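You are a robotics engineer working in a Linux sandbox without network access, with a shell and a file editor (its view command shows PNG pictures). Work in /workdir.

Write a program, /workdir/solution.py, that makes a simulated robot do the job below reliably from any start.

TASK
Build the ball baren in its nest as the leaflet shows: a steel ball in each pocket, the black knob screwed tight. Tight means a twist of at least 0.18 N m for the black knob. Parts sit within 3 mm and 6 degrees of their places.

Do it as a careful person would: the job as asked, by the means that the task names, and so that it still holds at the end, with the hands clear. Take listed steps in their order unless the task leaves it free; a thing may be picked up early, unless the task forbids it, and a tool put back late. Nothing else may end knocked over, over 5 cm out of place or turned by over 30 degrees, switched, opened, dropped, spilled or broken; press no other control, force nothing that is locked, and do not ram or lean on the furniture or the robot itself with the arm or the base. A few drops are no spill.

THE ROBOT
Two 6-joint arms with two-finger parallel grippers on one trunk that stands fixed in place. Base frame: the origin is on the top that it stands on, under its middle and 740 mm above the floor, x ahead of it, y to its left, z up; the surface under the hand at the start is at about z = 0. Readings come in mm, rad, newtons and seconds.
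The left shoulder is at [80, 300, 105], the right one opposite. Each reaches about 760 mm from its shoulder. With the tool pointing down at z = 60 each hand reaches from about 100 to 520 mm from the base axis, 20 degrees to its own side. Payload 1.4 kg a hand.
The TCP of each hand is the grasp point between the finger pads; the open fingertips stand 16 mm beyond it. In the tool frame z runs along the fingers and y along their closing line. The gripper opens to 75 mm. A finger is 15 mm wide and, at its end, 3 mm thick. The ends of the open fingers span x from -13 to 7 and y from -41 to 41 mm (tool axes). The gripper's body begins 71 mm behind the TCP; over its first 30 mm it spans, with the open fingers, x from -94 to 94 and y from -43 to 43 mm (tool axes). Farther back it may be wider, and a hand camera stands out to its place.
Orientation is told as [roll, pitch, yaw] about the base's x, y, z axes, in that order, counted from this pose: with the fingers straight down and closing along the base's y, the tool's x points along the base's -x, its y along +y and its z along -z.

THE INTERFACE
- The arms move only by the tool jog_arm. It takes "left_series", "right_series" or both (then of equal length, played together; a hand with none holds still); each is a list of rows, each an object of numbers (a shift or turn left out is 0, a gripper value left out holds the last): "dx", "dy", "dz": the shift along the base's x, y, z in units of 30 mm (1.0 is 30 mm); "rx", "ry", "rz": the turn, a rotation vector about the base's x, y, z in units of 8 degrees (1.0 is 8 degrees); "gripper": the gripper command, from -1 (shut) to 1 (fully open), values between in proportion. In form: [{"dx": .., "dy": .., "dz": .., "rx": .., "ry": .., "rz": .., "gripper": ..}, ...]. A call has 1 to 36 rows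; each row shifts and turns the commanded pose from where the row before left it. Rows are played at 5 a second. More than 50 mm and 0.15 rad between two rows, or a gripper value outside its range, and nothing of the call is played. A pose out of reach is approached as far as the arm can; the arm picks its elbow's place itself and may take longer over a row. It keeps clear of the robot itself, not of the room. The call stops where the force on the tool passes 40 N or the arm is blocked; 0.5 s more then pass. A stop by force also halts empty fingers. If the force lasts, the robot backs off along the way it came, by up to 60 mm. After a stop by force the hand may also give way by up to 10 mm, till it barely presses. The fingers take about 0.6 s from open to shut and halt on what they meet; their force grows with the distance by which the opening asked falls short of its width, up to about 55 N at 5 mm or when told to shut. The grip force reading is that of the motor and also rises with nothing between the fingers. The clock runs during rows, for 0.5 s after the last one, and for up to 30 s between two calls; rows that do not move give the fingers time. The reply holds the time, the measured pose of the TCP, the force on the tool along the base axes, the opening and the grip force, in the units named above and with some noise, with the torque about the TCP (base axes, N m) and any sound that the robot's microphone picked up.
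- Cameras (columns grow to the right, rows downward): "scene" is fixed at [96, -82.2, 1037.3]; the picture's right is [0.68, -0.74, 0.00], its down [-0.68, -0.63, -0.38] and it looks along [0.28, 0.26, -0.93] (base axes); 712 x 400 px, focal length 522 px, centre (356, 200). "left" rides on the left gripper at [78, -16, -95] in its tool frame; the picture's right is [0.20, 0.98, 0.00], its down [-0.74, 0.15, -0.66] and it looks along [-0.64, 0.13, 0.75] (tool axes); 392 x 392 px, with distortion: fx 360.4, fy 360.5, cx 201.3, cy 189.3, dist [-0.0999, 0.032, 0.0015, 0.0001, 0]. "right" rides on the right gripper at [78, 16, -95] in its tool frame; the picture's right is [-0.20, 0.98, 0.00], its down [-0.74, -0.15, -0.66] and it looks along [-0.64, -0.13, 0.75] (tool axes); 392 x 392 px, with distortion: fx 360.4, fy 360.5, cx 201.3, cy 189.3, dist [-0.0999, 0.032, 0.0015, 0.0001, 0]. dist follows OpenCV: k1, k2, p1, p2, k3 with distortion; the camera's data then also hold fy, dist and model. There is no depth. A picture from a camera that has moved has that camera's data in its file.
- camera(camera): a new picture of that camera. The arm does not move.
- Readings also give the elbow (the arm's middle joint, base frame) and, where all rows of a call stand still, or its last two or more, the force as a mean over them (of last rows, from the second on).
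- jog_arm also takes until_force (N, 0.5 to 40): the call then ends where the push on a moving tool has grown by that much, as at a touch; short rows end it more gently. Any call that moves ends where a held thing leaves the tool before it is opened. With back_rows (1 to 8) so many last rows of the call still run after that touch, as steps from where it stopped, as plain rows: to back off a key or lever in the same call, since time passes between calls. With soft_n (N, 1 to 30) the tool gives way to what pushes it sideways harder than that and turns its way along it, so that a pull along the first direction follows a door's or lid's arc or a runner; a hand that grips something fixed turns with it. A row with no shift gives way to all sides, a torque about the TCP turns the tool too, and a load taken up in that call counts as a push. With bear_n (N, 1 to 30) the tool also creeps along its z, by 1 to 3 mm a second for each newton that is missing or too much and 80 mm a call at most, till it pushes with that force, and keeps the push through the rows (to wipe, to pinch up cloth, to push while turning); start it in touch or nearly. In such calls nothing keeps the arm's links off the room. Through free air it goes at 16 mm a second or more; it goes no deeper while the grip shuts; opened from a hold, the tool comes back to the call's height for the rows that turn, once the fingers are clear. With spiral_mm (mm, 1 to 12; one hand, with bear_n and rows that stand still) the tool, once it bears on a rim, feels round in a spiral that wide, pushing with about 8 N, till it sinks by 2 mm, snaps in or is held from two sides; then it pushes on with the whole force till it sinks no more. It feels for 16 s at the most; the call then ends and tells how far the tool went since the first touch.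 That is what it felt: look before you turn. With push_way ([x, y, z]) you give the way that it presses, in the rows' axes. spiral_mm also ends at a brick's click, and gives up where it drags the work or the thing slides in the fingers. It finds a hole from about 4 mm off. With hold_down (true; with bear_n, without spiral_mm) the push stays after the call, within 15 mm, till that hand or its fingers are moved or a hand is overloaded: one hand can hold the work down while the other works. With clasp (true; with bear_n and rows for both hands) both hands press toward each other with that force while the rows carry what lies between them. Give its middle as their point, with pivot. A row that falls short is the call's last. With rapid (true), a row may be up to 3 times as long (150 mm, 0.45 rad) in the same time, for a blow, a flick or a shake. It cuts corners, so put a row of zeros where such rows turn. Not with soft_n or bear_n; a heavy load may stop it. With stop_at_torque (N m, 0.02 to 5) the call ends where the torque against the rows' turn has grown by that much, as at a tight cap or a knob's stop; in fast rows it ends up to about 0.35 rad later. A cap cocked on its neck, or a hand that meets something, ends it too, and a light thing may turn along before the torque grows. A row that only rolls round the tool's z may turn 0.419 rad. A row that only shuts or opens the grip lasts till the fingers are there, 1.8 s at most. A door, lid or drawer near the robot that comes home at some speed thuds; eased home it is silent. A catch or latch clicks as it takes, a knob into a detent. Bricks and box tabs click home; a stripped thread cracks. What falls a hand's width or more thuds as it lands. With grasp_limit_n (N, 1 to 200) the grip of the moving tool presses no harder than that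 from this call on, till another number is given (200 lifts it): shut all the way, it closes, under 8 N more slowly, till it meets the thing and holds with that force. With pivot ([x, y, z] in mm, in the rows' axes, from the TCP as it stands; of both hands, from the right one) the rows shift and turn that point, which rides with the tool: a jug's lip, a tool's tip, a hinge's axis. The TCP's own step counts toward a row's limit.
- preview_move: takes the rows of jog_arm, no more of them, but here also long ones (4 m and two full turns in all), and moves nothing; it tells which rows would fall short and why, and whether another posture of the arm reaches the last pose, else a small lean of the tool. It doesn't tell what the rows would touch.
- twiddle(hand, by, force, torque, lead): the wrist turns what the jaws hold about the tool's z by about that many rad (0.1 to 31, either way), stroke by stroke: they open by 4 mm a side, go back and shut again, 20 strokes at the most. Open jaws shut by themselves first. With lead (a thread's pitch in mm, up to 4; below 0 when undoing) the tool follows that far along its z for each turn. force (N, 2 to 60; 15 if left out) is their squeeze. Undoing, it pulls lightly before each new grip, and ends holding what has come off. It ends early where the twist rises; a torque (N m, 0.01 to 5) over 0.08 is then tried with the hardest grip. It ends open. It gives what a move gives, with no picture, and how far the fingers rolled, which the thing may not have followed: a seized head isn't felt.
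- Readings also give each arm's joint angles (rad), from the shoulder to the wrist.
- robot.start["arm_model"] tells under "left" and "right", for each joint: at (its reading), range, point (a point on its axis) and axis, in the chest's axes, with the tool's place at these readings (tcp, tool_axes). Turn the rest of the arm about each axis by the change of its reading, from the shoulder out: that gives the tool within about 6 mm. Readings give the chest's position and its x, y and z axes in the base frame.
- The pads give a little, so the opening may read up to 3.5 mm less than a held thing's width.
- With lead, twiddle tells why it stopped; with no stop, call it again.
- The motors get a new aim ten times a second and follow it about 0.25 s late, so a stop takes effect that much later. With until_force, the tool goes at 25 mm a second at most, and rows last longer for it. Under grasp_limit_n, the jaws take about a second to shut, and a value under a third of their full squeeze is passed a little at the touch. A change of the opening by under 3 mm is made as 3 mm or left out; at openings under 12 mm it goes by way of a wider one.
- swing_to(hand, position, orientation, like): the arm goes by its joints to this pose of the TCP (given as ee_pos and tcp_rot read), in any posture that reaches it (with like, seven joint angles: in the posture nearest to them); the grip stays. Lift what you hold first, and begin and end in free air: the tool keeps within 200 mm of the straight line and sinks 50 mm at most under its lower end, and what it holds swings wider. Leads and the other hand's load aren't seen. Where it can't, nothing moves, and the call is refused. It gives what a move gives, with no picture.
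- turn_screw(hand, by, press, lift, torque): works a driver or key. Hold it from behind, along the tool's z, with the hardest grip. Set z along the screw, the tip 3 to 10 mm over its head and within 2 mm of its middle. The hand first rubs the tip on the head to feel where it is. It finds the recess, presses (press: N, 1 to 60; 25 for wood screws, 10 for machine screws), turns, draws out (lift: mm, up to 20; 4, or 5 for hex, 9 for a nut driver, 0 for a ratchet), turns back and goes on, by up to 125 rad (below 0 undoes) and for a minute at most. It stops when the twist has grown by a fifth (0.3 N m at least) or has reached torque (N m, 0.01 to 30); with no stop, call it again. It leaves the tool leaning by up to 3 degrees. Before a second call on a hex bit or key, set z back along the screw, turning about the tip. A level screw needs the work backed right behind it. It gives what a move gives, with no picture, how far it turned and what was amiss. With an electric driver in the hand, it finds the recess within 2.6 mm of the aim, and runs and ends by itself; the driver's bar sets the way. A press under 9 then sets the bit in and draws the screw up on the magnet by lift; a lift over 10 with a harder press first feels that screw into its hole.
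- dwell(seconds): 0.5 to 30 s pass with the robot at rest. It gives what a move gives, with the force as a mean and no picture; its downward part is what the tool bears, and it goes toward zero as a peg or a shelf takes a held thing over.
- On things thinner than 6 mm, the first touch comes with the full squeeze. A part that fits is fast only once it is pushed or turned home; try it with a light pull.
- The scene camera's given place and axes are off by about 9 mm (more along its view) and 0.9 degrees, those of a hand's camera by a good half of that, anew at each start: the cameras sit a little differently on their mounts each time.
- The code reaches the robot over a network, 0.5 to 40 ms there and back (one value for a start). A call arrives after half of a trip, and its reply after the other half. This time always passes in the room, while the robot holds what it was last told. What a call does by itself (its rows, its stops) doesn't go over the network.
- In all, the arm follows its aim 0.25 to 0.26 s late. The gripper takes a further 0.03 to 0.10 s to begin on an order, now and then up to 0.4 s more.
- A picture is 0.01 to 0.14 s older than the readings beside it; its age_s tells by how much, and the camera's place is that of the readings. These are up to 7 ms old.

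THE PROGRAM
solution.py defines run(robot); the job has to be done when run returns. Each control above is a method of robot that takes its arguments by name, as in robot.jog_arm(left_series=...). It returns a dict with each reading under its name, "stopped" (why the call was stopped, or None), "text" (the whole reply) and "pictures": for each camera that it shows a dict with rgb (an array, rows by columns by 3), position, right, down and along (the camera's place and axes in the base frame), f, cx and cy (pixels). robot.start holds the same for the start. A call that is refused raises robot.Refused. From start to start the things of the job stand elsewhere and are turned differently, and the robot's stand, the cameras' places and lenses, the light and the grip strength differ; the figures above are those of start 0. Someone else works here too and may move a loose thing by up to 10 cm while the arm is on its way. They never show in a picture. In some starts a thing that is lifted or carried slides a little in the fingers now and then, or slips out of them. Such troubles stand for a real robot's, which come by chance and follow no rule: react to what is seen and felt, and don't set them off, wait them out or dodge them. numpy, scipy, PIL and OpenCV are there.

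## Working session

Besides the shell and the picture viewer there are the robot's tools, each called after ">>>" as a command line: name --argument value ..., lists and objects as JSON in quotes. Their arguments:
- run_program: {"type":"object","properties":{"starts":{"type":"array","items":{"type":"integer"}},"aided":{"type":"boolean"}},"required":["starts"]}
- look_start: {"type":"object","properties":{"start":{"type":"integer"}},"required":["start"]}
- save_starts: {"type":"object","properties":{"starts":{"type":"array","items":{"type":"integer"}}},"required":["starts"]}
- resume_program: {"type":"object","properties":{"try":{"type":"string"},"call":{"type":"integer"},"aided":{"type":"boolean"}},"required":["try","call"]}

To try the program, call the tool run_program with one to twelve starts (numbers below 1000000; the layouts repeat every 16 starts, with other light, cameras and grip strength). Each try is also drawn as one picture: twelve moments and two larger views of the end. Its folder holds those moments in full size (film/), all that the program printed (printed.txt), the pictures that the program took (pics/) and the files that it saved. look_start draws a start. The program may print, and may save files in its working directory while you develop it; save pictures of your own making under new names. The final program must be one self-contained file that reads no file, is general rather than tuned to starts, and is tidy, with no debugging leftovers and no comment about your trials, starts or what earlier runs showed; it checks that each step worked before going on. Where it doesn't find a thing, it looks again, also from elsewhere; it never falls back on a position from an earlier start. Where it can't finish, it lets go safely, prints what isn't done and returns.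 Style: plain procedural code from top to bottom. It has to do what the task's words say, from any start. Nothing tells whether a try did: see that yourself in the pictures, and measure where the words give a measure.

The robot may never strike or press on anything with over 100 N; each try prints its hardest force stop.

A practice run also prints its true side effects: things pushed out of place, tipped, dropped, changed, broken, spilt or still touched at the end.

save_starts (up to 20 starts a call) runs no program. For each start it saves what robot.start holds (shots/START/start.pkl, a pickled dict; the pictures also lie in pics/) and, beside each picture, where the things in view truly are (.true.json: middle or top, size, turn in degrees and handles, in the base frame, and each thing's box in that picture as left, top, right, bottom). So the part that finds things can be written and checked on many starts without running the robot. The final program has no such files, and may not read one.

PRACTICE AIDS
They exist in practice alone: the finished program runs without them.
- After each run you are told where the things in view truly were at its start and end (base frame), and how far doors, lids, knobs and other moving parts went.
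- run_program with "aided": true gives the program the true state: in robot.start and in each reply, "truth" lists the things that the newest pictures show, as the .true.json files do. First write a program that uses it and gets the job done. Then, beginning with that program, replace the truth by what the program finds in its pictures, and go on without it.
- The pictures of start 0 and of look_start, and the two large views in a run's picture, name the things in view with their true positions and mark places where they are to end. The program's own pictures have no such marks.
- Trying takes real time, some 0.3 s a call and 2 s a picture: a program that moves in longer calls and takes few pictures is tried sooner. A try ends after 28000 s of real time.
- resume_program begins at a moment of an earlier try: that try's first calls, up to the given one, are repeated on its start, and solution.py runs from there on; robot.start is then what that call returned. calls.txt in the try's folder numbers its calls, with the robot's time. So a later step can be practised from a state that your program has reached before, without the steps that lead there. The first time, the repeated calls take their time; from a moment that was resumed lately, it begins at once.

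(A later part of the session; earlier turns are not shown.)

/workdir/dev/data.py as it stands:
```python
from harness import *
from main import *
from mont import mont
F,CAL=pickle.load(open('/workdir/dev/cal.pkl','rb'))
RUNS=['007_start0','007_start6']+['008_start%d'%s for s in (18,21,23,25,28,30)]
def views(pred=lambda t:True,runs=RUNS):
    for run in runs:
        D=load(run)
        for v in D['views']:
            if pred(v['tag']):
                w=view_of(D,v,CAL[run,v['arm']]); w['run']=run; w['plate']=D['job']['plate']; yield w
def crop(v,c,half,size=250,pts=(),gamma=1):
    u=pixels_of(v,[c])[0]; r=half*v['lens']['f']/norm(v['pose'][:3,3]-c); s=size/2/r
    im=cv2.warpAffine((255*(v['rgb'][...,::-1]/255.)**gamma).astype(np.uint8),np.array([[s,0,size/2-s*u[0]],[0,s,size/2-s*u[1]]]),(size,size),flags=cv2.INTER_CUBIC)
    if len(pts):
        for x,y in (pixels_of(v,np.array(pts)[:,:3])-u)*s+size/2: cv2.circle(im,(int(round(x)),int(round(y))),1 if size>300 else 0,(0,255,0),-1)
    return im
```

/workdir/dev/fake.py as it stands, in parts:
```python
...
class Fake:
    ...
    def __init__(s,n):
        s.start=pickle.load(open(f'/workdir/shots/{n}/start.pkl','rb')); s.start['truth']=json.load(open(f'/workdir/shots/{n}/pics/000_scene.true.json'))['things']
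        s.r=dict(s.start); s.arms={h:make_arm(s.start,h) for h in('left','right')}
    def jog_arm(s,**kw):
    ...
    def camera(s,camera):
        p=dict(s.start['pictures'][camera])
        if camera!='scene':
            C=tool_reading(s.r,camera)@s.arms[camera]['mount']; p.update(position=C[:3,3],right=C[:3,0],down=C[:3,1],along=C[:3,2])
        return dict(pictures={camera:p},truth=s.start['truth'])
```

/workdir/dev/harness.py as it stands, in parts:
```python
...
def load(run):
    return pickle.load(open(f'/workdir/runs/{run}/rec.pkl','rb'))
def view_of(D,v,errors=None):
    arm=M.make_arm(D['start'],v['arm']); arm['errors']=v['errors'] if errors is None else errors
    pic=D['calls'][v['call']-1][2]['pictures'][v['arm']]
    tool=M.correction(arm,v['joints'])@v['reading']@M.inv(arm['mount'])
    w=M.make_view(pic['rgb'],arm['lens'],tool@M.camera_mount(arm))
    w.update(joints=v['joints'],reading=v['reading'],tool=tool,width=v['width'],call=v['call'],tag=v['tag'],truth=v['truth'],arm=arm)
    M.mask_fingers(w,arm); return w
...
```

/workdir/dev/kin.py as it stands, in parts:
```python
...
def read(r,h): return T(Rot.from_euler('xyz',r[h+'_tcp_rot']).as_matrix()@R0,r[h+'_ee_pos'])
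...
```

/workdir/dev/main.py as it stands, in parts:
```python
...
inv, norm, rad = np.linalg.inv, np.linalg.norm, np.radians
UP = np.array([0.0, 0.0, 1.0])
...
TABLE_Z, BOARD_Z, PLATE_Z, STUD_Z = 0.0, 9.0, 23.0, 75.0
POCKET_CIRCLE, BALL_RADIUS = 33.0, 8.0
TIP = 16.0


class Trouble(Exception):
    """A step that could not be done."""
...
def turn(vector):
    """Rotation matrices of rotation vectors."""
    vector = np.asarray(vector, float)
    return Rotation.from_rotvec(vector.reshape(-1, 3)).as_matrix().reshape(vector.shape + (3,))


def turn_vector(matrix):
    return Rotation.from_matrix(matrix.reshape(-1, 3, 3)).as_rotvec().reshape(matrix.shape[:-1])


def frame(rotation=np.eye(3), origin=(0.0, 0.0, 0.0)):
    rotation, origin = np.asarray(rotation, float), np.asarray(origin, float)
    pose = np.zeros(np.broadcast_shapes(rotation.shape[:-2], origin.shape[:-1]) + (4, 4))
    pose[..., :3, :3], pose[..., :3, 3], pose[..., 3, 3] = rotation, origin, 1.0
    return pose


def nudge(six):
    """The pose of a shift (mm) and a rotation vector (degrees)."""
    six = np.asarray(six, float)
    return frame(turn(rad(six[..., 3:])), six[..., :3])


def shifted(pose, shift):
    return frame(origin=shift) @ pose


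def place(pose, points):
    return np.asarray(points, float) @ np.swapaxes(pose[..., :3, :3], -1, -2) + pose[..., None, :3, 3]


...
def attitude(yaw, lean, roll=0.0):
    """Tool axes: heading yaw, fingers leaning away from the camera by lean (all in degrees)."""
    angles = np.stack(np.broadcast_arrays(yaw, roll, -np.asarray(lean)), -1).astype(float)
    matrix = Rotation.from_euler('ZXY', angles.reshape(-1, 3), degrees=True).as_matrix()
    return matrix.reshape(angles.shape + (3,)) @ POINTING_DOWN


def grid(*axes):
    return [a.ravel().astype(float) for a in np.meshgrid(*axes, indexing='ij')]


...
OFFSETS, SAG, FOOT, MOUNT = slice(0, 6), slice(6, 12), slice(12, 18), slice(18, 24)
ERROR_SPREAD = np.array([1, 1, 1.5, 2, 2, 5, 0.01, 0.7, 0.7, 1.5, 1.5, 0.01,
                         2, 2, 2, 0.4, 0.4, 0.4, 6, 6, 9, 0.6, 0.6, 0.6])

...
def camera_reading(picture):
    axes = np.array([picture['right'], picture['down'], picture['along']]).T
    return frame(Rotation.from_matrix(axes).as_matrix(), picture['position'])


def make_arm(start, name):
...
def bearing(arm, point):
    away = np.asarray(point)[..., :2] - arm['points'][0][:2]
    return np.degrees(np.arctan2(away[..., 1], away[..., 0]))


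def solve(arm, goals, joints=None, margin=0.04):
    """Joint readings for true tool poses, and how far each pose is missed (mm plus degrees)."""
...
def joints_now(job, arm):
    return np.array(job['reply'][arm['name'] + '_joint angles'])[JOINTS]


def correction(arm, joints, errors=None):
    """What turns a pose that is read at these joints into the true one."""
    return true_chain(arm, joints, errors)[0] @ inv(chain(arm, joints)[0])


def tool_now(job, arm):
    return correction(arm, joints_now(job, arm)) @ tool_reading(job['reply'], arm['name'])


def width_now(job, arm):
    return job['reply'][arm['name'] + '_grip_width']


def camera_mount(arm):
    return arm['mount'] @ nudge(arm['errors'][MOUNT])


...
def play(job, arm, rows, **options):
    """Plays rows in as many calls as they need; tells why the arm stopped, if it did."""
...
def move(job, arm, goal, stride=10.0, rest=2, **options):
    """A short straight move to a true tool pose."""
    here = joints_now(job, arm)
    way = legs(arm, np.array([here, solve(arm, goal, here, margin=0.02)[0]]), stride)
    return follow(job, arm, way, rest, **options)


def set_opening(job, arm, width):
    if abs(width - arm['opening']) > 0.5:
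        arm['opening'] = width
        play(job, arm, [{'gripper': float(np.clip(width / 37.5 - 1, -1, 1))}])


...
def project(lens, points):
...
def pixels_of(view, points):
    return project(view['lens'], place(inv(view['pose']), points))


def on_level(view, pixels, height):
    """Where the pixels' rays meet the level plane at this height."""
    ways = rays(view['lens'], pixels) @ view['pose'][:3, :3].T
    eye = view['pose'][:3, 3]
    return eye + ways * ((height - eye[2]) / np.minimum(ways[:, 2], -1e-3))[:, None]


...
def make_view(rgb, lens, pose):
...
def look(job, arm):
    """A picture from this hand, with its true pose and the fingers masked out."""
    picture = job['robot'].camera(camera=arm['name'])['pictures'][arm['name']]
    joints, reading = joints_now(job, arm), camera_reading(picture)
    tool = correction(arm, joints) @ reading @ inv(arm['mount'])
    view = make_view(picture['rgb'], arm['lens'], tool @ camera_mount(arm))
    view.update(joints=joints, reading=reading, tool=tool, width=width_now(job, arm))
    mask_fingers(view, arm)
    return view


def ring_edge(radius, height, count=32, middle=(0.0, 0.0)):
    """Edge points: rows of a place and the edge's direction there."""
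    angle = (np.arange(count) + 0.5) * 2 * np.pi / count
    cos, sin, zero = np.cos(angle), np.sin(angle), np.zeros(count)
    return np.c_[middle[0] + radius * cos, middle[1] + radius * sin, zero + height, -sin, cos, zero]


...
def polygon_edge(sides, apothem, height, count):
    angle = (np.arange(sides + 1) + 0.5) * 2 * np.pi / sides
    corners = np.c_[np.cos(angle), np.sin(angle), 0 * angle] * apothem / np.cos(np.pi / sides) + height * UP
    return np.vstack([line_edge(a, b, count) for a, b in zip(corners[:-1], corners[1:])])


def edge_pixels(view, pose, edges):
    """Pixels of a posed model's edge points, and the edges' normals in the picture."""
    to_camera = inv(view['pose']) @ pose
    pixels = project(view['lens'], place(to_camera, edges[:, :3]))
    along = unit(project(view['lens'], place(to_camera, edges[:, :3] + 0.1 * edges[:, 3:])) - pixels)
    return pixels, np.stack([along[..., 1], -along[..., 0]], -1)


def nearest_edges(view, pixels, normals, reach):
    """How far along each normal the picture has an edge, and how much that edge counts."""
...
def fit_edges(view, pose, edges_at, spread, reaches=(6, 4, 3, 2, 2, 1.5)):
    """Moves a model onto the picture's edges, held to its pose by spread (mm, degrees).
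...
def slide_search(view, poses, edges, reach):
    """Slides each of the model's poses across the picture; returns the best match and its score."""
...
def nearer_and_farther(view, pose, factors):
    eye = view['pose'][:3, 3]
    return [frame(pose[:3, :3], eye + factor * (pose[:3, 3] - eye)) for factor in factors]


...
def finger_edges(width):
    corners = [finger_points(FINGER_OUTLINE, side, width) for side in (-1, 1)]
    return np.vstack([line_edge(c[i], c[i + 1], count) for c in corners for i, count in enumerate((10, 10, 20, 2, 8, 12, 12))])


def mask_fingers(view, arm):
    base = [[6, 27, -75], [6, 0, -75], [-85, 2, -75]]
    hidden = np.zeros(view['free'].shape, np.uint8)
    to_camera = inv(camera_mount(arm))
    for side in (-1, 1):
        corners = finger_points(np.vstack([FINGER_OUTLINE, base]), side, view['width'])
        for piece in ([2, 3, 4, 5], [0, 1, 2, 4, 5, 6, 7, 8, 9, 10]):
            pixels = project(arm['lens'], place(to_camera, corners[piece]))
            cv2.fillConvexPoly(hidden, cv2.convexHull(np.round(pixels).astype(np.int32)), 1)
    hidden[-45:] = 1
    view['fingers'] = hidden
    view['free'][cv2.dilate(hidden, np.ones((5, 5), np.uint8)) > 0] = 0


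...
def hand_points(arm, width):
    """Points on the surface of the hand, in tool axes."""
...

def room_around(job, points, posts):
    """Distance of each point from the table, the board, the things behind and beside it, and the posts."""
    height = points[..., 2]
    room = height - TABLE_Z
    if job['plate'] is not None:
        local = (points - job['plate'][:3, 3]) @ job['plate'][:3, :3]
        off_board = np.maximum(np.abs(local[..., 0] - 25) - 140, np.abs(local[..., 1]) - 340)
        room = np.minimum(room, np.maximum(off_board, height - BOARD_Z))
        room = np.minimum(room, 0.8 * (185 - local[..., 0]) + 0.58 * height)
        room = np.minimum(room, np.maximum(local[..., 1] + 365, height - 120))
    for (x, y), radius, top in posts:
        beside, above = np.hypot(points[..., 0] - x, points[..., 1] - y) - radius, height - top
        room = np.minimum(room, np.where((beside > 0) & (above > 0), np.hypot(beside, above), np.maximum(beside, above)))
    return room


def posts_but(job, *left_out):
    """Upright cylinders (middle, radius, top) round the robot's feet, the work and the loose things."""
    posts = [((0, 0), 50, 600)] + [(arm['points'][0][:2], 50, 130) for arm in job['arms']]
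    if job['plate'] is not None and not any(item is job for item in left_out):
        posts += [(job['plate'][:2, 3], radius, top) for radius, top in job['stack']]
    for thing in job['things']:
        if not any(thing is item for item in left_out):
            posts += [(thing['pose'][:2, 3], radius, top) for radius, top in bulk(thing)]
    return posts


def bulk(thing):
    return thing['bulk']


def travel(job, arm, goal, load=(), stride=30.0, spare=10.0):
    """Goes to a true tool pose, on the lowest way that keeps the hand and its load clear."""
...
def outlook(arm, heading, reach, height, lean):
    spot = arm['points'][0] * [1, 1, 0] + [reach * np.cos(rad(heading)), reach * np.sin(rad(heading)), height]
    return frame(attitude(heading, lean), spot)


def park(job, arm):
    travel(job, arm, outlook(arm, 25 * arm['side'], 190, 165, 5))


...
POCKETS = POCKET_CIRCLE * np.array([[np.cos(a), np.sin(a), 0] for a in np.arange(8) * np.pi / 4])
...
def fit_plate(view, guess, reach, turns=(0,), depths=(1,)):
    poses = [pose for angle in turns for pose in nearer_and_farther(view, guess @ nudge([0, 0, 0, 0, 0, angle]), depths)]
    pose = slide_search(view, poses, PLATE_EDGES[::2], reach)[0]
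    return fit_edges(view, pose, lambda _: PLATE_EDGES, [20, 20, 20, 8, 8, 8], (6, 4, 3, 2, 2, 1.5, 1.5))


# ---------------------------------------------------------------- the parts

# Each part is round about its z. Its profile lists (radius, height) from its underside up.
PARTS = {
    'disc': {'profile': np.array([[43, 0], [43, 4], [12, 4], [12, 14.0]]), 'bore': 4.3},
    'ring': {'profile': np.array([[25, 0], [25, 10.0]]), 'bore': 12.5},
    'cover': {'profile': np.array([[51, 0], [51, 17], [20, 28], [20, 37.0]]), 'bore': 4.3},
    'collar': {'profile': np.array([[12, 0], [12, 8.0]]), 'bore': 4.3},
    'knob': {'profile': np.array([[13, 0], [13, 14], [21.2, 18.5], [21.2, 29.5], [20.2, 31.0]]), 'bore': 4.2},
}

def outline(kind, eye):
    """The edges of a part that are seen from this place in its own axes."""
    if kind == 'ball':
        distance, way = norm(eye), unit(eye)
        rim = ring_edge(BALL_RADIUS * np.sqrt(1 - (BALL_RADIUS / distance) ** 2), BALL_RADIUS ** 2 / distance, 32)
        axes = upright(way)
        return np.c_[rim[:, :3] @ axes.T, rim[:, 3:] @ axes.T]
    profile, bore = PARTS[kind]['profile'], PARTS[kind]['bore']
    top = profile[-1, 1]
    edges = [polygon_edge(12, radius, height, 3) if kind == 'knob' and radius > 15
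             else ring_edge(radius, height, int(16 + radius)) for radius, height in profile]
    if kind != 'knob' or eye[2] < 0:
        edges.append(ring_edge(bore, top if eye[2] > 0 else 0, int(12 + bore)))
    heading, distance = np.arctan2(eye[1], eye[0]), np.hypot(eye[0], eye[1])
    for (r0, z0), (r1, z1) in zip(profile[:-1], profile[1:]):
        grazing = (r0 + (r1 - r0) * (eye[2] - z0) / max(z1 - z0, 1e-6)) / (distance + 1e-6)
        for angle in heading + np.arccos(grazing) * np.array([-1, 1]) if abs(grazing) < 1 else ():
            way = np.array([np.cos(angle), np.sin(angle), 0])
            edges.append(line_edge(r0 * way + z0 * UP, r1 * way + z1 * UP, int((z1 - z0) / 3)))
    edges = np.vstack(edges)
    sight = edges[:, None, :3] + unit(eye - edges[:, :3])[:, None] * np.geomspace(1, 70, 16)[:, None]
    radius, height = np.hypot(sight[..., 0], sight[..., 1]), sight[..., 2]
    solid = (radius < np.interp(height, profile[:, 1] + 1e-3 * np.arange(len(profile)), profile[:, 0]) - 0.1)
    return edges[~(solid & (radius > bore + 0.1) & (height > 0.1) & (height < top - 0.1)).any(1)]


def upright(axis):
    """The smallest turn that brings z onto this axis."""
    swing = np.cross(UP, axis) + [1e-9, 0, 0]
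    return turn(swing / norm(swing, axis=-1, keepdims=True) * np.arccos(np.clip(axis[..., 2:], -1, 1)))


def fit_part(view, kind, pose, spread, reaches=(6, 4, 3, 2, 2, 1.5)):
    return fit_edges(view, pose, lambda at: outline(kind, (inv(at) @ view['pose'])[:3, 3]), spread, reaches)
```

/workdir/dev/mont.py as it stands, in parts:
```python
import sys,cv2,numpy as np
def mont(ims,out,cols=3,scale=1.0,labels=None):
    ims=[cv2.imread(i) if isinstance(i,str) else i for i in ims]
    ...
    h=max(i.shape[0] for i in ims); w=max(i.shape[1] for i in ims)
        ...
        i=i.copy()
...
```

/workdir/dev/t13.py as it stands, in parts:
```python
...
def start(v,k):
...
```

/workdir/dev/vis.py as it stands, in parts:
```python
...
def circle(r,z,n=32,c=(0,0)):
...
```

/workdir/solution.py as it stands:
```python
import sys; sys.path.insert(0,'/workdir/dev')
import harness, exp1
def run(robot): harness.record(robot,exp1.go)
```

View /tmp/m.png

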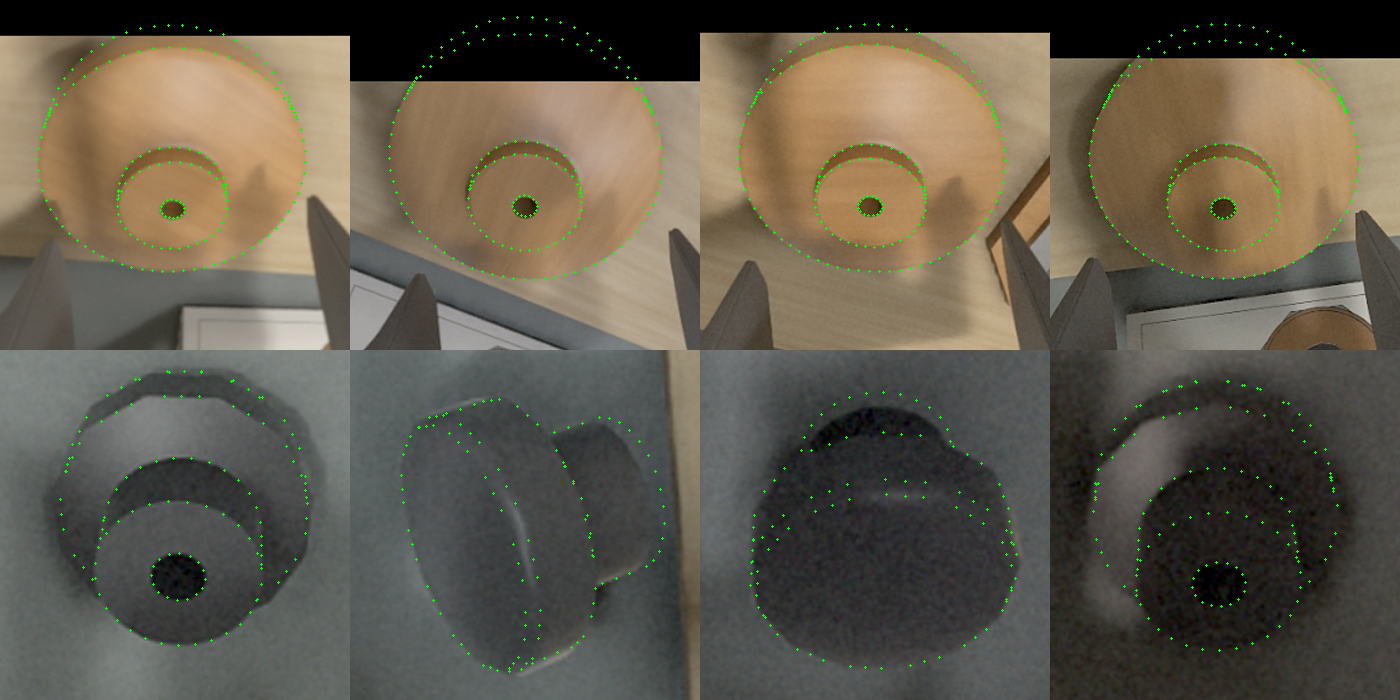

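```bash
cd /workdir/dev; sed -i "s/\[\[51, 0\], \[51, 17\]/[[51, 0], [51, 20]/; s/\[\[13, 0\], \[13, 14\], \[21.2, 18.5\], \[21.2, 29.5\], \[20.2, 31.0\]\]/[[13, 0], [13, 14], [21.2, 19], [21.2, 28], [14, 31.0]]/" main.py; python3 t13.py knob; cat >> t13.py <<'E'
mont([crop(v,np.array(v['t']['centre']),30,350,place(v['p'],outline(k,(inv(v['p'])@v['pose'])[:3,3])[:,:3]),gamma=.5) for v in [V[i] for i in (0,4,5,6,7,8,10,13,16,18,19,20)]],'/tmp/m.png',4)
E
python3 t13.py knob >/dev/null
```

```text
knob [[13.0, 0.0], [12.77, 14.7], [21.31, 17.61], [21.11, 27.59], [13.94, 31.0]] bore 4.19 q [0.79 0.85 0.78 0.78 0.57 0.67 0.69 0.46 0.6  0.57 0.54 0.55 0.51 0.66 0.79 0.66 0.58 0.63 0.51 0.56 0.5  0.55]
  xy err [1.11 0.71]
```

View /tmp/m.png

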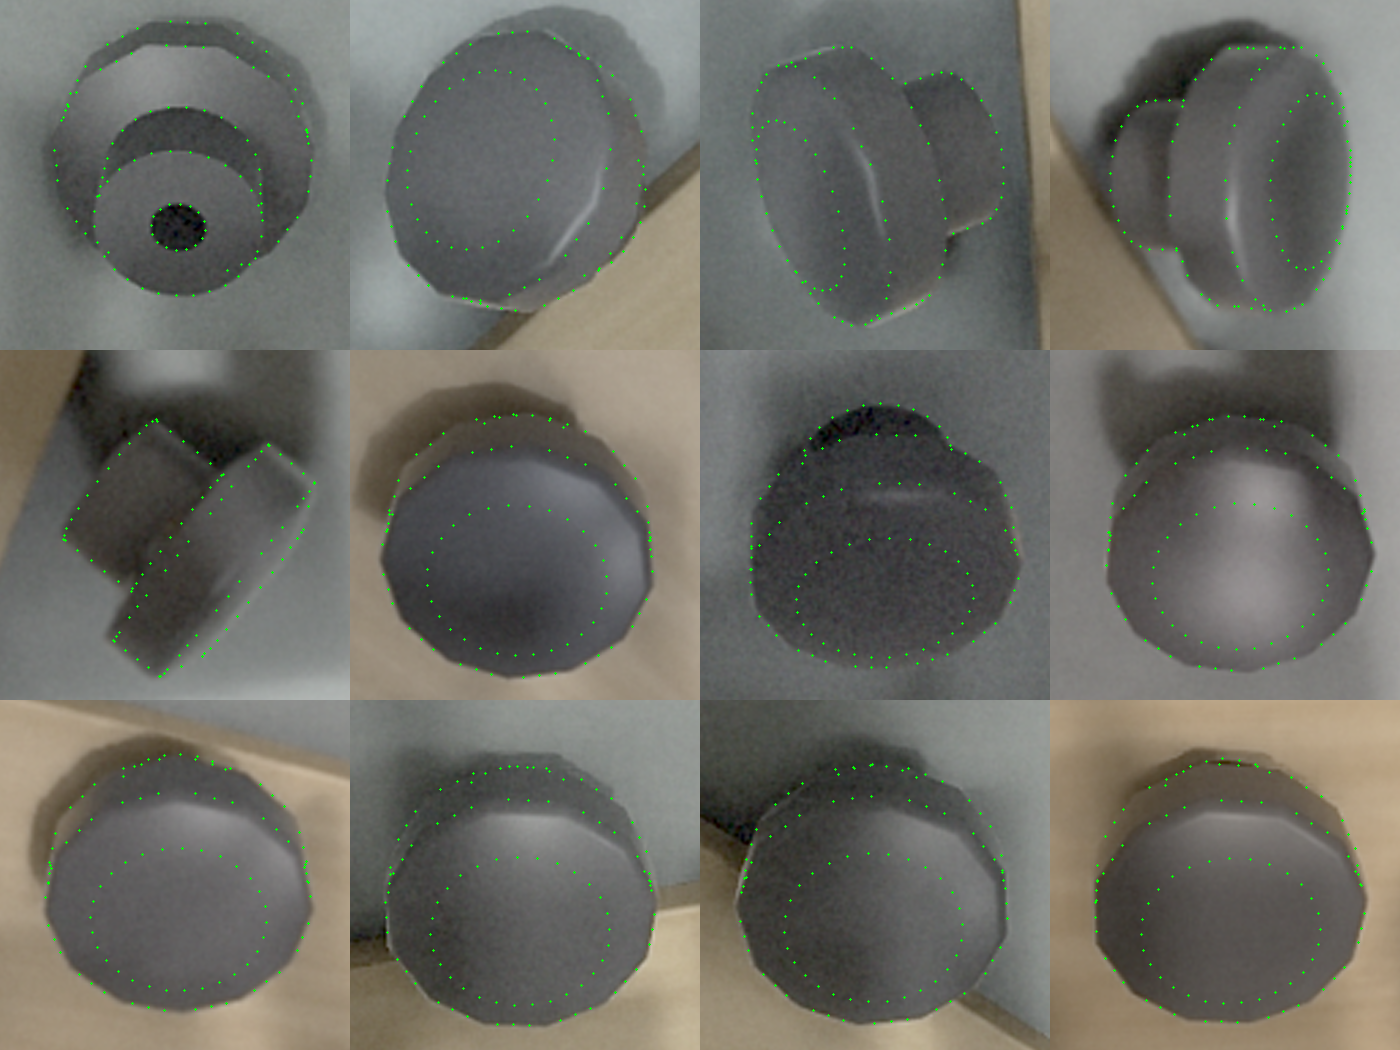

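```bash
cd /workdir/dev; python3 - <<'E'
s=open('main.py').read()
s=s.replace("[[13, 0], [13, 14], [21.2, 19], [21.2, 28], [14, 31.0]]","[[13, 0], [13, 14.5], [21.2, 17.6], [21.2, 28], [12, 31.0]]")
s=s.replace("""    edges = [polygon_edge(12, radius, height, 3) if kind == 'knob' and radius > 15
             else ring_edge(radius, height, int(16 + radius)) for radius, height in profile]
""","""    edges = [polygon_edge(12, radius, height, 3) if kind == 'knob' and radius > 15
             else ring_edge(radius, height, int(16 + radius)) for radius, height in profile[:4]]
""")
s=s.replace("""                         2, 2, 2, 0.4, 0.4, 0.4, 6, 6, 9, 0.6, 0.6, 0.6])""","""                         12, 4, 1.5, 0.5, 0.7, 0.5, 6, 6, 9, 0.5, 0.5, 0.5])""")
s=s.replace("ERROR_SPREAD = np.array([1, 1, 1.5, 2, 2, 5, 0.01, 0.7, 0.7, 1.5, 1.5, 0.01,","ERROR_SPREAD = np.array([0.7, 0.7, 1, 3, 2, 4, 0.01, 0.7, 0.7, 1.5, 1.5, 0.01,")
s=s.replace("""

# ---------------------------------------------------------------- the parts
""","""

def search_plate(view):
    \"\"\"The best match of the plate anywhere in a picture, and its quality.\"\"\"
    spots = on_level(view, np.transpose(grid([80, 196, 312], [70, 170, 270])), PLATE_Z)
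    found = [fit_plate(view, frame(origin=spot), 60, (-15, 0, 15), (0.86, 0.93, 1, 1.07, 1.14))
             for spot in spots if norm(spot - view['pose'][:3, 3]) < 520]
    return max(found + [(None, 0.0)], key=lambda match: match[1])


def note_plate(job, arm, view, guess):
    \"\"\"Keeps a picture's measurement of the plate for the arm's calibration.\"\"\"
    pose, quality = fit_plate(view, guess, 45, (-6, -3, 0, 3, 6), (0.94, 1, 1.06))
    if quality > 0.6:
        arm['plate_views'].append((view['joints'], view['reading'], inv(view['pose']) @ pose))
    return quality > 0.6


def plate_outlooks(job, arm, count):
    \"\"\"Poses that show the plate from postures as unlike as can be, in a short order.\"\"\"
    plate = job['plate'][:3, 3]
    side, distance, height, yaw, lean, roll = grid(np.arange(-90, 91, 30), [40, 100, 160, 220], [115, 150, 190],
                                                   [-15, 0, 15], [-5, 10, 25], [-15, 0, 15])
    heading = bearing(arm, plate) + side
    spots = np.c_[plate[0] - distance * np.cos(rad(heading)), plate[1] - distance * np.sin(rad(heading)), height]
    poses = frame(attitude(heading + yaw, lean, roll), spots)
    seen = place(inv(poses @ camera_mount(arm)), [plate])[:, 0]
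    column, row = project(arm['lens'], seen).T
    poses = poses[(np.abs(column - 196) < 70) & (row > 60) & (row < 125) & (seen[:, 2] < 330)]
    poses = poses[room_around(job, place(poses, hand_points(arm, 75)), posts_but(job)).min(1) > 22]
    joints, miss = solve(arm, poses, margin=0.08)
    poses, joints = poses[miss < 0.5], joints[miss < 0.5] * [2, 1, 1, 1, 1.5, 0.7]
    chosen = [norm(joints - joints.mean(0), axis=1).argmin()]
    while len(chosen) < count:
        chosen.append(norm(joints[:, None] - joints[chosen], axis=2).min(1).argmax())
    order = [chosen.pop(0)]
    while chosen:
        order.append(chosen.pop(norm(joints[chosen] - joints[order[-1]], axis=1).argmin()))
    return poses[order]


def find_fingers(arm, views):
    \"\"\"Measures the open fingers' edges; the brighter values of many pictures leave them on an even ground.\"\"\"
    view = make_view(np.percentile([v['rgb'] for v in views], 85, axis=0), arm['lens'], arm['mount'])
    view['free'][-40:] = 0
    edges = finger_edges(75)
    pose = slide_search(view, nearer_and_farther(view, frame(), np.arange(0.84, 1.17, 0.02)), edges, 45)[0]
    pose, quality = fit_edges(view, pose, lambda _: edges, [10, 10, 10, 1, 1, 1], (8, 6, 4, 3, 2, 2))
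    pixels, normals = edge_pixels(view, pose, edges)
    offsets, weights = nearest_edges(view, pixels, normals, 2)
    arm['finger_view'] = (edges[:, :3], pixels + offsets[:, None] * normals, normals * np.sqrt(weights)[:, None])
    return quality


def fit_arm(job, arm, plate_spread):
    \"\"\"Finds the arm's errors that make all its pictures agree; returns how far they still disagree (mm).\"\"\"
    joints, readings, seen = map(np.array, zip(*arm['plate_views']))

    def plate_at(values):
        return job['plate'] @ nudge([values[24], values[25], 0, 0, 0, values[26]])

    def plate_misses(values):
        found = inv(plate_at(values)) @ correction(arm, joints, values[:24]) @ readings @ nudge(values[MOUNT]) @ seen
        return np.c_[found[:, :3, 3], np.degrees(turn_vector(found[:, :3, :3])) / 0.3]

    def misses(values):
        parts = [plate_misses(values).ravel() / 0.5, values / np.r_[ERROR_SPREAD, plate_spread]]
        if arm['finger_view'] is not None:
            points, pixels, normals = arm['finger_view']
            expected = project(arm['lens'], place(inv(arm['mount'] @ nudge(values[MOUNT])), points))
            parts.append(((expected - pixels) * normals).sum(1) / 1.5)
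        return np.concatenate(parts)

    values = least_squares(misses, np.r_[arm['errors'], 0, 0, 0], x_scale=np.r_[ERROR_SPREAD, plate_spread],
                           loss='soft_l1', f_scale=2, max_nfev=60).x
    spread = np.median(norm(plate_misses(values)[:, :3], axis=1))
    arm['errors'], job['plate'] = values[:24], plate_at(values)
    return spread


# ---------------------------------------------------------------- the parts
""")
open('main.py','w').write(s)
E
cat > t14.py <<'E'
from data import *
import time
for run in RUNS:
    D=load(run); out=[]
    for v in D['views']:
        if v['tag']=='far' and len(out)<8:
            w=view_of(D,v); w['free'][2:-2,2:-2]=1; t=time.time(); p,q=search_plate(w); e=(p[:3,3]-D['job']['plate'][:3,3]) if p is not None else [0]
            out.append('%.2f/%d'%(q,norm(e)))
    print(run,out,'%.1fs'%(time.time()-t))
E
python3 t14.py
```

```text
007_start0 ['0.28/664', '0.33/331', '0.94/3', '0.93/21', '0.23/604', '0.29/414', '0.32/200', '0.97/39'] 0.2s
007_start6 ['0.31/724', '0.29/309', '0.90/26', '0.85/28', '0.31/502', '0.26/433', '0.30/165', '0.97/28'] 0.2s
008_start18 ['0.20/656', '0.27/347', '0.95/15', '0.88/32', '0.28/498', '0.27/451', '0.31/264', '0.98/30'] 0.2s
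008_start21 ['0.42/900', '0.34/664', '0.32/399', '0.52/57', '0.37/542', '0.38/350', '0.84/15', '0.89/21'] 0.2s
008_start23 ['0.38/825', '0.22/561', '0.36/355', '0.47/18', '0.31/575', '0.25/637', '0.56/13', '0.89/9'] 0.2s
008_start25 ['0.21/683', '0.25/310', '0.76/18', '0.46/20', '0.25/638', '0.34/446', '0.33/152', '0.71/13'] 0.2s
008_start28 ['0.29/844', '0.30/682', '0.26/182', '0.88/18', '0.39/562', '0.37/221', '0.94/8', '0.36/170'] 0.2s
008_start30 ['0.28/641', '0.25/510', '0.33/268', '0.57/34', '0.37/467', '0.32/532', '0.98/29', '0.31/152'] 0.2s
```

```bash
cd /workdir/dev; python3 - <<'E'
s=open('main.py').read()

s=s.replace('''def set_opening(job, arm, width):''','''def settle(job, arm, goal, tolerance=0.6, tries=5):
    """Corrects for the soft joints till the fingertips are at the goal; returns the miss that is left."""
    for attempt in range(tries + 1):
        now = tool_now(job, arm)
        miss = (place(goal, [FINGERTIPS]) - place(now, [FINGERTIPS]))[0]
        askew = np.degrees(norm(turn_vector(goal[:3, :3] @ now[:3, :3].T)))
        if (norm(miss) < tolerance and askew < 2) or attempt == tries:
            return norm(miss)
        move(job, arm, goal if askew > 1.2 else shifted(now, 0.8 * miss), stride=3, rest=1)


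def set_opening(job, arm, width):''')
s=s.replace("TIP = 16.0\n","TIP = 16.0\nFINGERTIPS = np.array([-0.5, 0.0, TIP])\n")

s=s.replace('''    joints, reading = joints_now(job, arm), camera_reading(picture)
    tool = correction(arm, joints) @ reading @ inv(arm['mount'])
    view = make_view(picture['rgb'], arm['lens'], tool @ camera_mount(arm))
    view.update(joints=joints, reading=reading, tool=tool, width=width_now(job, arm))
    mask_fingers(view, arm)
    return view
''','''    view = make_view(picture['rgb'], arm['lens'], None)
    view.update(joints=joints_now(job, arm), reading=camera_reading(picture), width=width_now(job, arm))
    return posed(arm, view)


def posed(arm, view):
    view['tool'] = correction(arm, view['joints']) @ view['reading'] @ inv(arm['mount'])
    view['pose'] = view['tool'] @ camera_mount(arm)
    mask_fingers(view, arm)
    return view
''')
s=s.replace('''    view['fingers'] = hidden
    view['free'][cv2.dilate(hidden, np.ones((5, 5), np.uint8)) > 0] = 0
''','''    view['free'][2:-2, 2:-2] = cv2.dilate(hidden, np.ones((5, 5), np.uint8))[2:-2, 2:-2] == 0
''')

a=s.index("def room_around("); b=s.index("def posts_but(")
s=s[:a]+'''def room_over_ground(job, points):
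    """Distance of each point from the table, the board, the leaflet behind it and the tub beside it."""
    height = points[..., 2]
    if job['plate'] is None:
        return height - TABLE_Z
    local = (points - job['plate'][:3, 3]) @ job['plate'][:3, :3]
    return np.minimum.reduce([height - TABLE_Z, np.maximum(off_board(job, points), height - BOARD_Z),
                              0.8 * (185 - local[..., 0]) + 0.58 * height, np.maximum(local[..., 1] + 365, height - 120)])


def off_board(job, points):
    local = (points - job['plate'][:3, 3]) @ job['plate'][:3, :3]
    return np.maximum(np.abs(local[..., 0] - 25) - 140, np.abs(local[..., 1]) - 340)


def room_between(posts, points):
    room = np.full(points.shape[:-1], np.inf)
    for (x, y), radius, top in posts:
        beside, above = np.hypot(points[..., 0] - x, points[..., 1] - y) - radius, points[..., 2] - top
        room = np.minimum(room, np.where((beside > 0) & (above > 0), np.hypot(beside, above), np.maximum(beside, above)))
    return room


def room_around(job, points, posts):
    return np.minimum(room_over_ground(job, points), room_between(posts, points))


'''+s[b:]
s=s.replace('''def bulk(thing):
    return thing['bulk']
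''','''def middle_of(thing):
    return place(thing['pose'], [UP * PARTS[thing['kind']]['profile'][[0, -1], 1].mean()])[0]


def bulk(thing):
    """Radii and tops of upright cylinders round a thing's middle that enclose it."""
    profile = PARTS[thing['kind']]['profile']
    rims = [place(thing['pose'], ring_edge(radius, height, 12)[:, :3]) for radius, height in profile]
    return [(norm(rim[:, :2] - middle_of(thing)[:2], axis=1).max(), rim[:, 2].max()) for rim in rims[1:]]
''')
s=s.replace("posts += [(thing['pose'][:2, 3], radius, top) for radius, top in bulk(thing)]","posts += [(middle_of(thing)[:2], radius, top) for radius, top in bulk(thing)]")

s=s.replace('''    if quality > 0.6:
        arm['plate_views']''','''    if quality <= 0.6:
        pose, quality = search_plate(view)
    if quality > 0.6:
        arm['plate_views']''')
s=s.replace('''

# ---------------------------------------------------------------- the parts
''','''

def survey(job, arm, headings, reach, height, lean):
    views = []
    for heading in headings:
        travel(job, arm, outlook(arm, heading * arm['side'], reach, height, lean))
        views.append(look(job, arm))
    return views


def calibrate(job, arm, views, plate_spread):
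    """Learns where this arm's hand and camera truly are, from pictures of the plate and of its fingers."""
    for count in (10, 14):
        for goal in plate_outlooks(job, arm, count):
            travel(job, arm, goal)
            views.append(look(job, arm))
            if note_plate(job, arm, views[-1], job['plate']) and len(arm['plate_views']) in (1, 3):
                fit_arm(job, arm, plate_spread)
        if len(arm['plate_views']) >= 7 and find_fingers(arm, views) > 0.4 and fit_arm(job, arm, plate_spread) < 2:
            return
    raise Trouble('the pictures of the plate do not tell where the %s hand is' % arm['name'])


def get_bearings(job):
    """Finds the plate, calibrates both arms on it and returns pictures of the whole work place."""
    views = {arm['name']: [] for arm in job['arms']}
    for headings, reach in (((-65, -30, 5, 40), 220), ((-80, -48, -15, 20), 290), ((-85, -55, -25, 10), 150)):
        for arm in job['arms']:
            views[arm['name']] += survey(job, arm, headings, reach, 170, 5)
        pose, quality = max((search_plate(view) for view in sum(views.values(), [])), key=lambda match: match[1])
        if quality > 0.65:
            break
    else:
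        raise Trouble('the ball plate was not found')
    job['plate'] = frame(turn(UP * np.arctan2(pose[1, 0], pose[0, 0])), [pose[0, 3], pose[1, 3], PLATE_Z])
    for arm, plate_spread in zip(job['arms'], ([40, 40, 10], [0.01, 0.01, 0.01])):
        calibrate(job, arm, views[arm['name']], plate_spread)
        views[arm['name']] += survey(job, arm, (-75, -35, 5, 45), 170, 112, -14)
        park(job, arm)
    return [posed(arm, view) for arm in job['arms'] for view in views[arm['name']]]


# ---------------------------------------------------------------- the parts
''')
a=s.index("# Each part is round about"); b=s.index("def outline(")
s=s[:a]+'''# Each part is round about its z. profile: (radius, height) from its underside up; bore: its hole's radius;
# width and floor: where it is gripped and the height that the fingertips stay above; squeeze: the grip (N).
PARTS = {
    'ball': {'profile': np.array([[3, -8], [8, -3], [8, 3], [3, 8.0]]), 'bore': 0, 'width': 16, 'floor': -7, 'squeeze': 20},
    'disc': {'profile': np.array([[43, 0], [43, 4], [12, 4], [12, 14.0]]), 'bore': 4.3, 'width': 24, 'floor': 4, 'squeeze': 40},
    'ring': {'profile': np.array([[25, 0], [25, 10.0]]), 'bore': 12.5, 'width': 50, 'floor': 0, 'squeeze': 8},
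    'cover': {'profile': np.array([[51, 0], [51, 20], [20, 28], [20, 37.0]]), 'bore': 4.3, 'width': 40, 'floor': 28, 'squeeze': 40},
    'collar': {'profile': np.array([[12, 0], [12, 8.0]]), 'bore': 4.3, 'width': 24, 'floor': 0, 'squeeze': 40},
    'knob': {'profile': np.array([[13, 0], [13, 14.5], [21.2, 17.6], [21.2, 28], [12, 31.0]]), 'bore': 4.2, 'width': 43,
             'floor': 12, 'squeeze': 40},
}


'''+s[b:]
s+='''

# ---------------------------------------------------------------- taking and carrying

def axis_of(thing):
    return UP if thing['kind'] == 'ball' else thing['pose'][:3, 2]


def holds_on(thing, yaw, lean):
    """Tool poses that grip a thing across its axis, with the fingertips just clear of what is under them."""
    rotation = upright(axis_of(thing)) @ attitude(yaw, lean)
    rise = PARTS[thing['kind']]['floor'] + 1 + 5.5 * np.abs(np.sin(rad(lean)))
    return frame(rotation, thing['pose'][:3, 3] + np.multiply.outer(rise, axis_of(thing)) - rotation @ FINGERTIPS)


def hold_costs(job, arm, poses, width, posts, rises=(0, 30)):
    """How awkward each tool pose is: crowded, or near the joints' limits; infinite where it cannot be taken."""
    points = place(poses, hand_points(arm, width))
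    ground = room_over_ground(job, points)
    high = hand_points(arm, width)[:, 2] < -40
    room = np.minimum(room_between(posts, points).min(-1), ground[:, high].min(-1) - 6)
    costs = 2 * np.maximum(7 - room, 0) + 8 * np.maximum(2 - room, 0) + 20 * np.maximum(0.5 - ground.min(-1), 0)
    for rise in rises:
        joints, miss = solve(arm, shifted(poses, rise * UP))
        slack = np.minimum(joints - arm['range'][:, 0], arm['range'][:, 1] - joints).min(-1)
        costs = costs + np.where(miss < 0.5, 15 * np.maximum(0.2 - slack, 0), np.inf)
    return costs


def squeeze(job, arm, force):
    arm['opening'] = 0.0
    play(job, arm, [{'gripper': -1.0}, {}], grasp_limit_n=force)


def load_points(thing, grip):
    """The rims of a held thing, in tool axes."""
    return place(grip, np.vstack([ring_edge(radius, height, 12)[:, :3] for radius, height in PARTS[thing['kind']]['profile']]))
'''
open('main.py','w').write(s)
E
cat > harness.py <<'E'
"""Development only: records calls and views of a run."""
import sys, pickle, traceback, copy, time, os
sys.path.insert(0,'/workdir/dev')
import numpy as np
import main as M
np.set_printoptions(precision=1,suppress=True,linewidth=170)
class Rec:
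    def __init__(s,robot):
        s._r=robot; s.start=robot.start; s.Refused=robot.Refused; s.calls=[]; s.views=[]; s.truth=robot.start.get('truth'); s.all=list(s.truth or []); s.notes=[]; s.job={}; s.tag=None; s.base=0
    def __getattr__(s,k):
        def f(**kw):
            r=getattr(s._r,k)(**kw); s.calls.append((k,kw,{a:b for a,b in r.items() if a!='text' or r.get('stopped') or k not in('jog_arm','camera')}))
            if r.get('truth'): s.truth=r['truth']; s.all+=r['truth']
            return r
        return f
def mark(job,name):
    R=job['robot']; n=R.base+len(R.calls)
    pickle.dump((n,{k:v for k,v in job.items() if k!='robot'},R.all),open(f'mark_{name}.pkl','wb')); print('mark',name,n)
def resume(R,run,name):
    R.base,job,R.all=pickle.load(open(f'/workdir/runs/{run}/mark_{name}.pkl','rb')); job['robot']=R
    return job
def record(robot,fn):
    R=Rec(robot); look=M.look
    def look2(job,arm):
        v=look(job,arm); v['call']=len(R.calls); v['truth']=R.truth
        R.views.append(dict(call=len(R.calls),arm=arm['name'],pose=v['pose'].copy(),tool=v['tool'].copy(),joints=v['joints'],reading=v['reading'],width=v['width'],errors=arm['errors'].copy(),tag=(R.tag,[f.name for f in traceback.extract_stack()[-4:-1]]),truth=R.truth,plate=copy.copy(job['plate']),things=copy.deepcopy(job['things']),held=copy.deepcopy(arm.get('held'))))
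        R.job=job
        return v
    M.look=look2; t=time.process_time()
    try: fn(R)
    except Exception: traceback.print_exc(file=sys.stdout)
    job={k:v for k,v in getattr(R,'job',{}).items() if k not in('robot','views')}
    pickle.dump(dict(start=robot.start,calls=R.calls,views=R.views,job=job,notes=R.notes),open('rec.pkl','wb'))
    print('cpu %.0f s'%(time.process_time()-t))
def load(run):
    return pickle.load(open(f'/workdir/runs/{run}/rec.pkl','rb'))
def view_of(D,v,errors=None):
    arm=[dict(a) for a in D['job']['arms'] if a['name']==v['arm']][0]; arm['errors']=v['errors'] if errors is None else arm['errors'] if isinstance(errors,str) else errors
    pic=D['calls'][v['call']-1][2]['pictures'][v['arm']]
    w=M.make_view(pic['rgb'],arm['lens'],None); w.update(v); w['arm']=arm
    return M.posed(arm,w)
def draw(view,pts,s=2,im=None,col=(0,255,0),gamma=1,r=None):
    import cv2
    if im is None: im=cv2.resize((255*(view['rgb'][...,::-1]/255.)**gamma).astype(np.uint8),None,fx=s,fy=s,interpolation=cv2.INTER_CUBIC)
    if len(pts):
      for x,y in (M.pixels_of(view,np.array(pts)[:,:3])+.5)*s-.5:
        if abs(x)<5000 and abs(y)<5000: cv2.circle(im,(int(round(x)),int(round(y))),r if r is not None else 0 if s<3 else 1,col,-1)
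    return im
E
cat > exp2.py <<'E'
from harness import *
from main import *
look=lambda j,a: M.look(j,a)
def truth_things(job):
    R=job['robot']; P=[t for t in R.all if t['name']=='ball plate'][0]['centre']; T=job['plate']@inv(frame(origin=[P[0],P[1],23])); out=[]
    for t in R.all[::-1]:
        k=t['name'].split()[-1]
        if k not in PARTS: continue
        c=place(T,[t['centre']])[0]
        if any(o['kind']==k and (k!='ball' or norm(middle_of(o)-c)<9) for o in out): continue
        out.append(dict(kind=k,pose=frame(origin=c-UP*PARTS[k]['profile'][[0,-1],1].mean()),tilt=t['tilt']))
    return out
def tr(job,name,last=True):
    R=job['robot']; return [(t['centre'],t['tilt']) for t in R.truth if t['name'].endswith(name)]
def tipz(job,arm): return place(tool_now(job,arm),[FINGERTIPS])[0]
def plan(job,arm,thing,leans=range(0,36,5)):
    off,lean=grid(np.arange(-105,106,15),leans); G=holds_on(thing,bearing(arm,thing['pose'][:3,3])+off,lean)
    c=hold_costs(job,arm,G,PARTS[thing['kind']]['width']+14,posts_but(job,thing))+np.abs(lean-5)*.15+np.abs(off)*.02
    i=c.argmin(); return c[i],bearing(arm,thing['pose'][:3,3])+off[i],lean[i]
def pick(job,arm,thing,yaw,lean):
    k=thing['kind']; R=job['robot']
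    travel(job,arm,shifted(holds_on(thing,yaw,lean),30*UP)); set_opening(job,arm,PARTS[k]['width']+14)
    R.tag='hover '+k; v=look(job,arm)
    p=slide_search(v,[thing['pose']],outline(k,(inv(thing['pose'])@v['pose'])[:3,3]),14)[0]
    z=thing['pose'][2,3]; p=frame(thing['pose'][:3,:3],on_level(v,pixels_of(v,[p[:3,3]]),z)[0])
    p,q=fit_part(v,k,p,[5,5,.3,.1,.1,5]); d=p[:3,3]-thing['pose'][:3,3]; thing['pose']=p
    G=holds_on(thing,yaw,lean); move(job,arm,shifted(G,4*UP),6); n=len(R.calls); m=settle(job,arm,G,1.0)
    squeeze(job,arm,PARTS[k]['squeeze']); grip=inv(tool_now(job,arm))@thing['pose']; w=width_now(job,arm)
    job['things']=[t for t in job['things'] if t is not thing]
    move(job,arm,shifted(G,25*UP),6); arm['held']=dict(kind=k,grip=grip)
    print('pick',k,'q%.2f'%q,d,'lean',lean,'settle %.1f/%d'%(m,len(R.calls)-n-2),'w',w,width_now(job,arm),job['reply'][arm['name']+'_finger_force'])
    return grip
def go(R):
    st=R.start; job=dict(robot=R,reply=st,arms=[make_arm(st,n) for n in('left','right')],plate=None,things=[],stack=[(68,23),(4,75)])
    for arm in job['arms']: park(job,arm)
    get_bearings(job); R.camera(camera='scene'); job['reply']=R.dwell(seconds=.5)
    job['things']=truth_things(job); print('plate',job['plate'][:3,3],np.degrees(turn_vector(job['plate'][:3,:3]))[2],len(job['things']))
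    mark(job,'found')
    for arm in job['arms']:
        s=arm['side']; spot=place(job['plate'],[[-60,s*75,0]])[0]; spot[2]=9
        Rm=attitude(bearing(arm,spot),0); G=frame(Rm,spot-Rm@FINGERTIPS)
        if room_between(posts_but(job),place(G,hand_points(arm,16))).min()<4: continue
        set_opening(job,arm,16); travel(job,arm,shifted(G,25*UP)); move(job,arm,shifted(G,7*UP),6); settle(job,arm,shifted(G,6*UP)); zs=[]
        for i in range(9):
            play(job,arm,[{'dz':-1.5/30},{},{}]); zs.append('%.1f/%.0f'%(tipz(job,arm)[2]-9,job['reply'][arm['name']+'_force'][2]))
        print(arm['name'],*zs); move(job,arm,shifted(G,40*UP)); park(job,arm)
    arm=job['arms'][0]
    for i,ball in enumerate([t for t in job['things'] if t['kind']=='ball']):
        c,yaw,lean=plan(job,arm,ball)
        if c>1e3: print('no plan',ball['pose'][:3,3]); continue
        grip=pick(job,arm,ball,yaw,lean)
        pk=place(job['plate'],POCKETS)[i]; off,lean=grid(np.arange(-105,106,15),range(0,36,5))
        tgt=dict(kind='ball',pose=frame(origin=pk+7.5*UP)); G=holds_on(tgt,bearing(arm,pk)+off,lean)
        posts=[(job['plate'][:2,3],4,75),(job['plate'][:2,3],12,28)]+posts_but(job,job)
        c=hold_costs(job,arm,G,24,posts,(0,50))+np.abs(lean-5)*.15+np.abs(off)*.02; j=c.argmin(); G=G[j]
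        travel(job,arm,shifted(G,25*UP),load_points(ball,grip)); R.tag='ball over'; look(job,arm); w=width_now(job,arm)
        move(job,arm,shifted(G,3*UP),6); m=settle(job,arm,G,1.2); set_opening(job,arm,24); arm['held']=None
        move(job,arm,shifted(G,35*UP),6); R.tag='ball in'; look(job,arm)
        P=np.array([t for t in R.all if t['name']=='ball plate'][-1]['centre'])
        print(' put c%.1f'%c[j],off[j],lean[j],'w',w,'m%.1f'%m,[ (np.array(c)-P*[1,1,0]).tolist() for c,_ in tr(job,'ball') if norm(c-P*[1,1,0]-POCKETS[i]-23*UP)<15])
        job['things'].append(dict(kind='ball',pose=frame(origin=pk-2*UP)))
    mark(job,'balls')
E
sed -i 's/exp1/exp2/g' ../solution.py; sed -i "s/s.r=dict(s.start); s.arms/s.r=dict(s.start,stopped=None); s.arms/" fake.py; python3 -c "import exp2"
```

```text
(no output)
```

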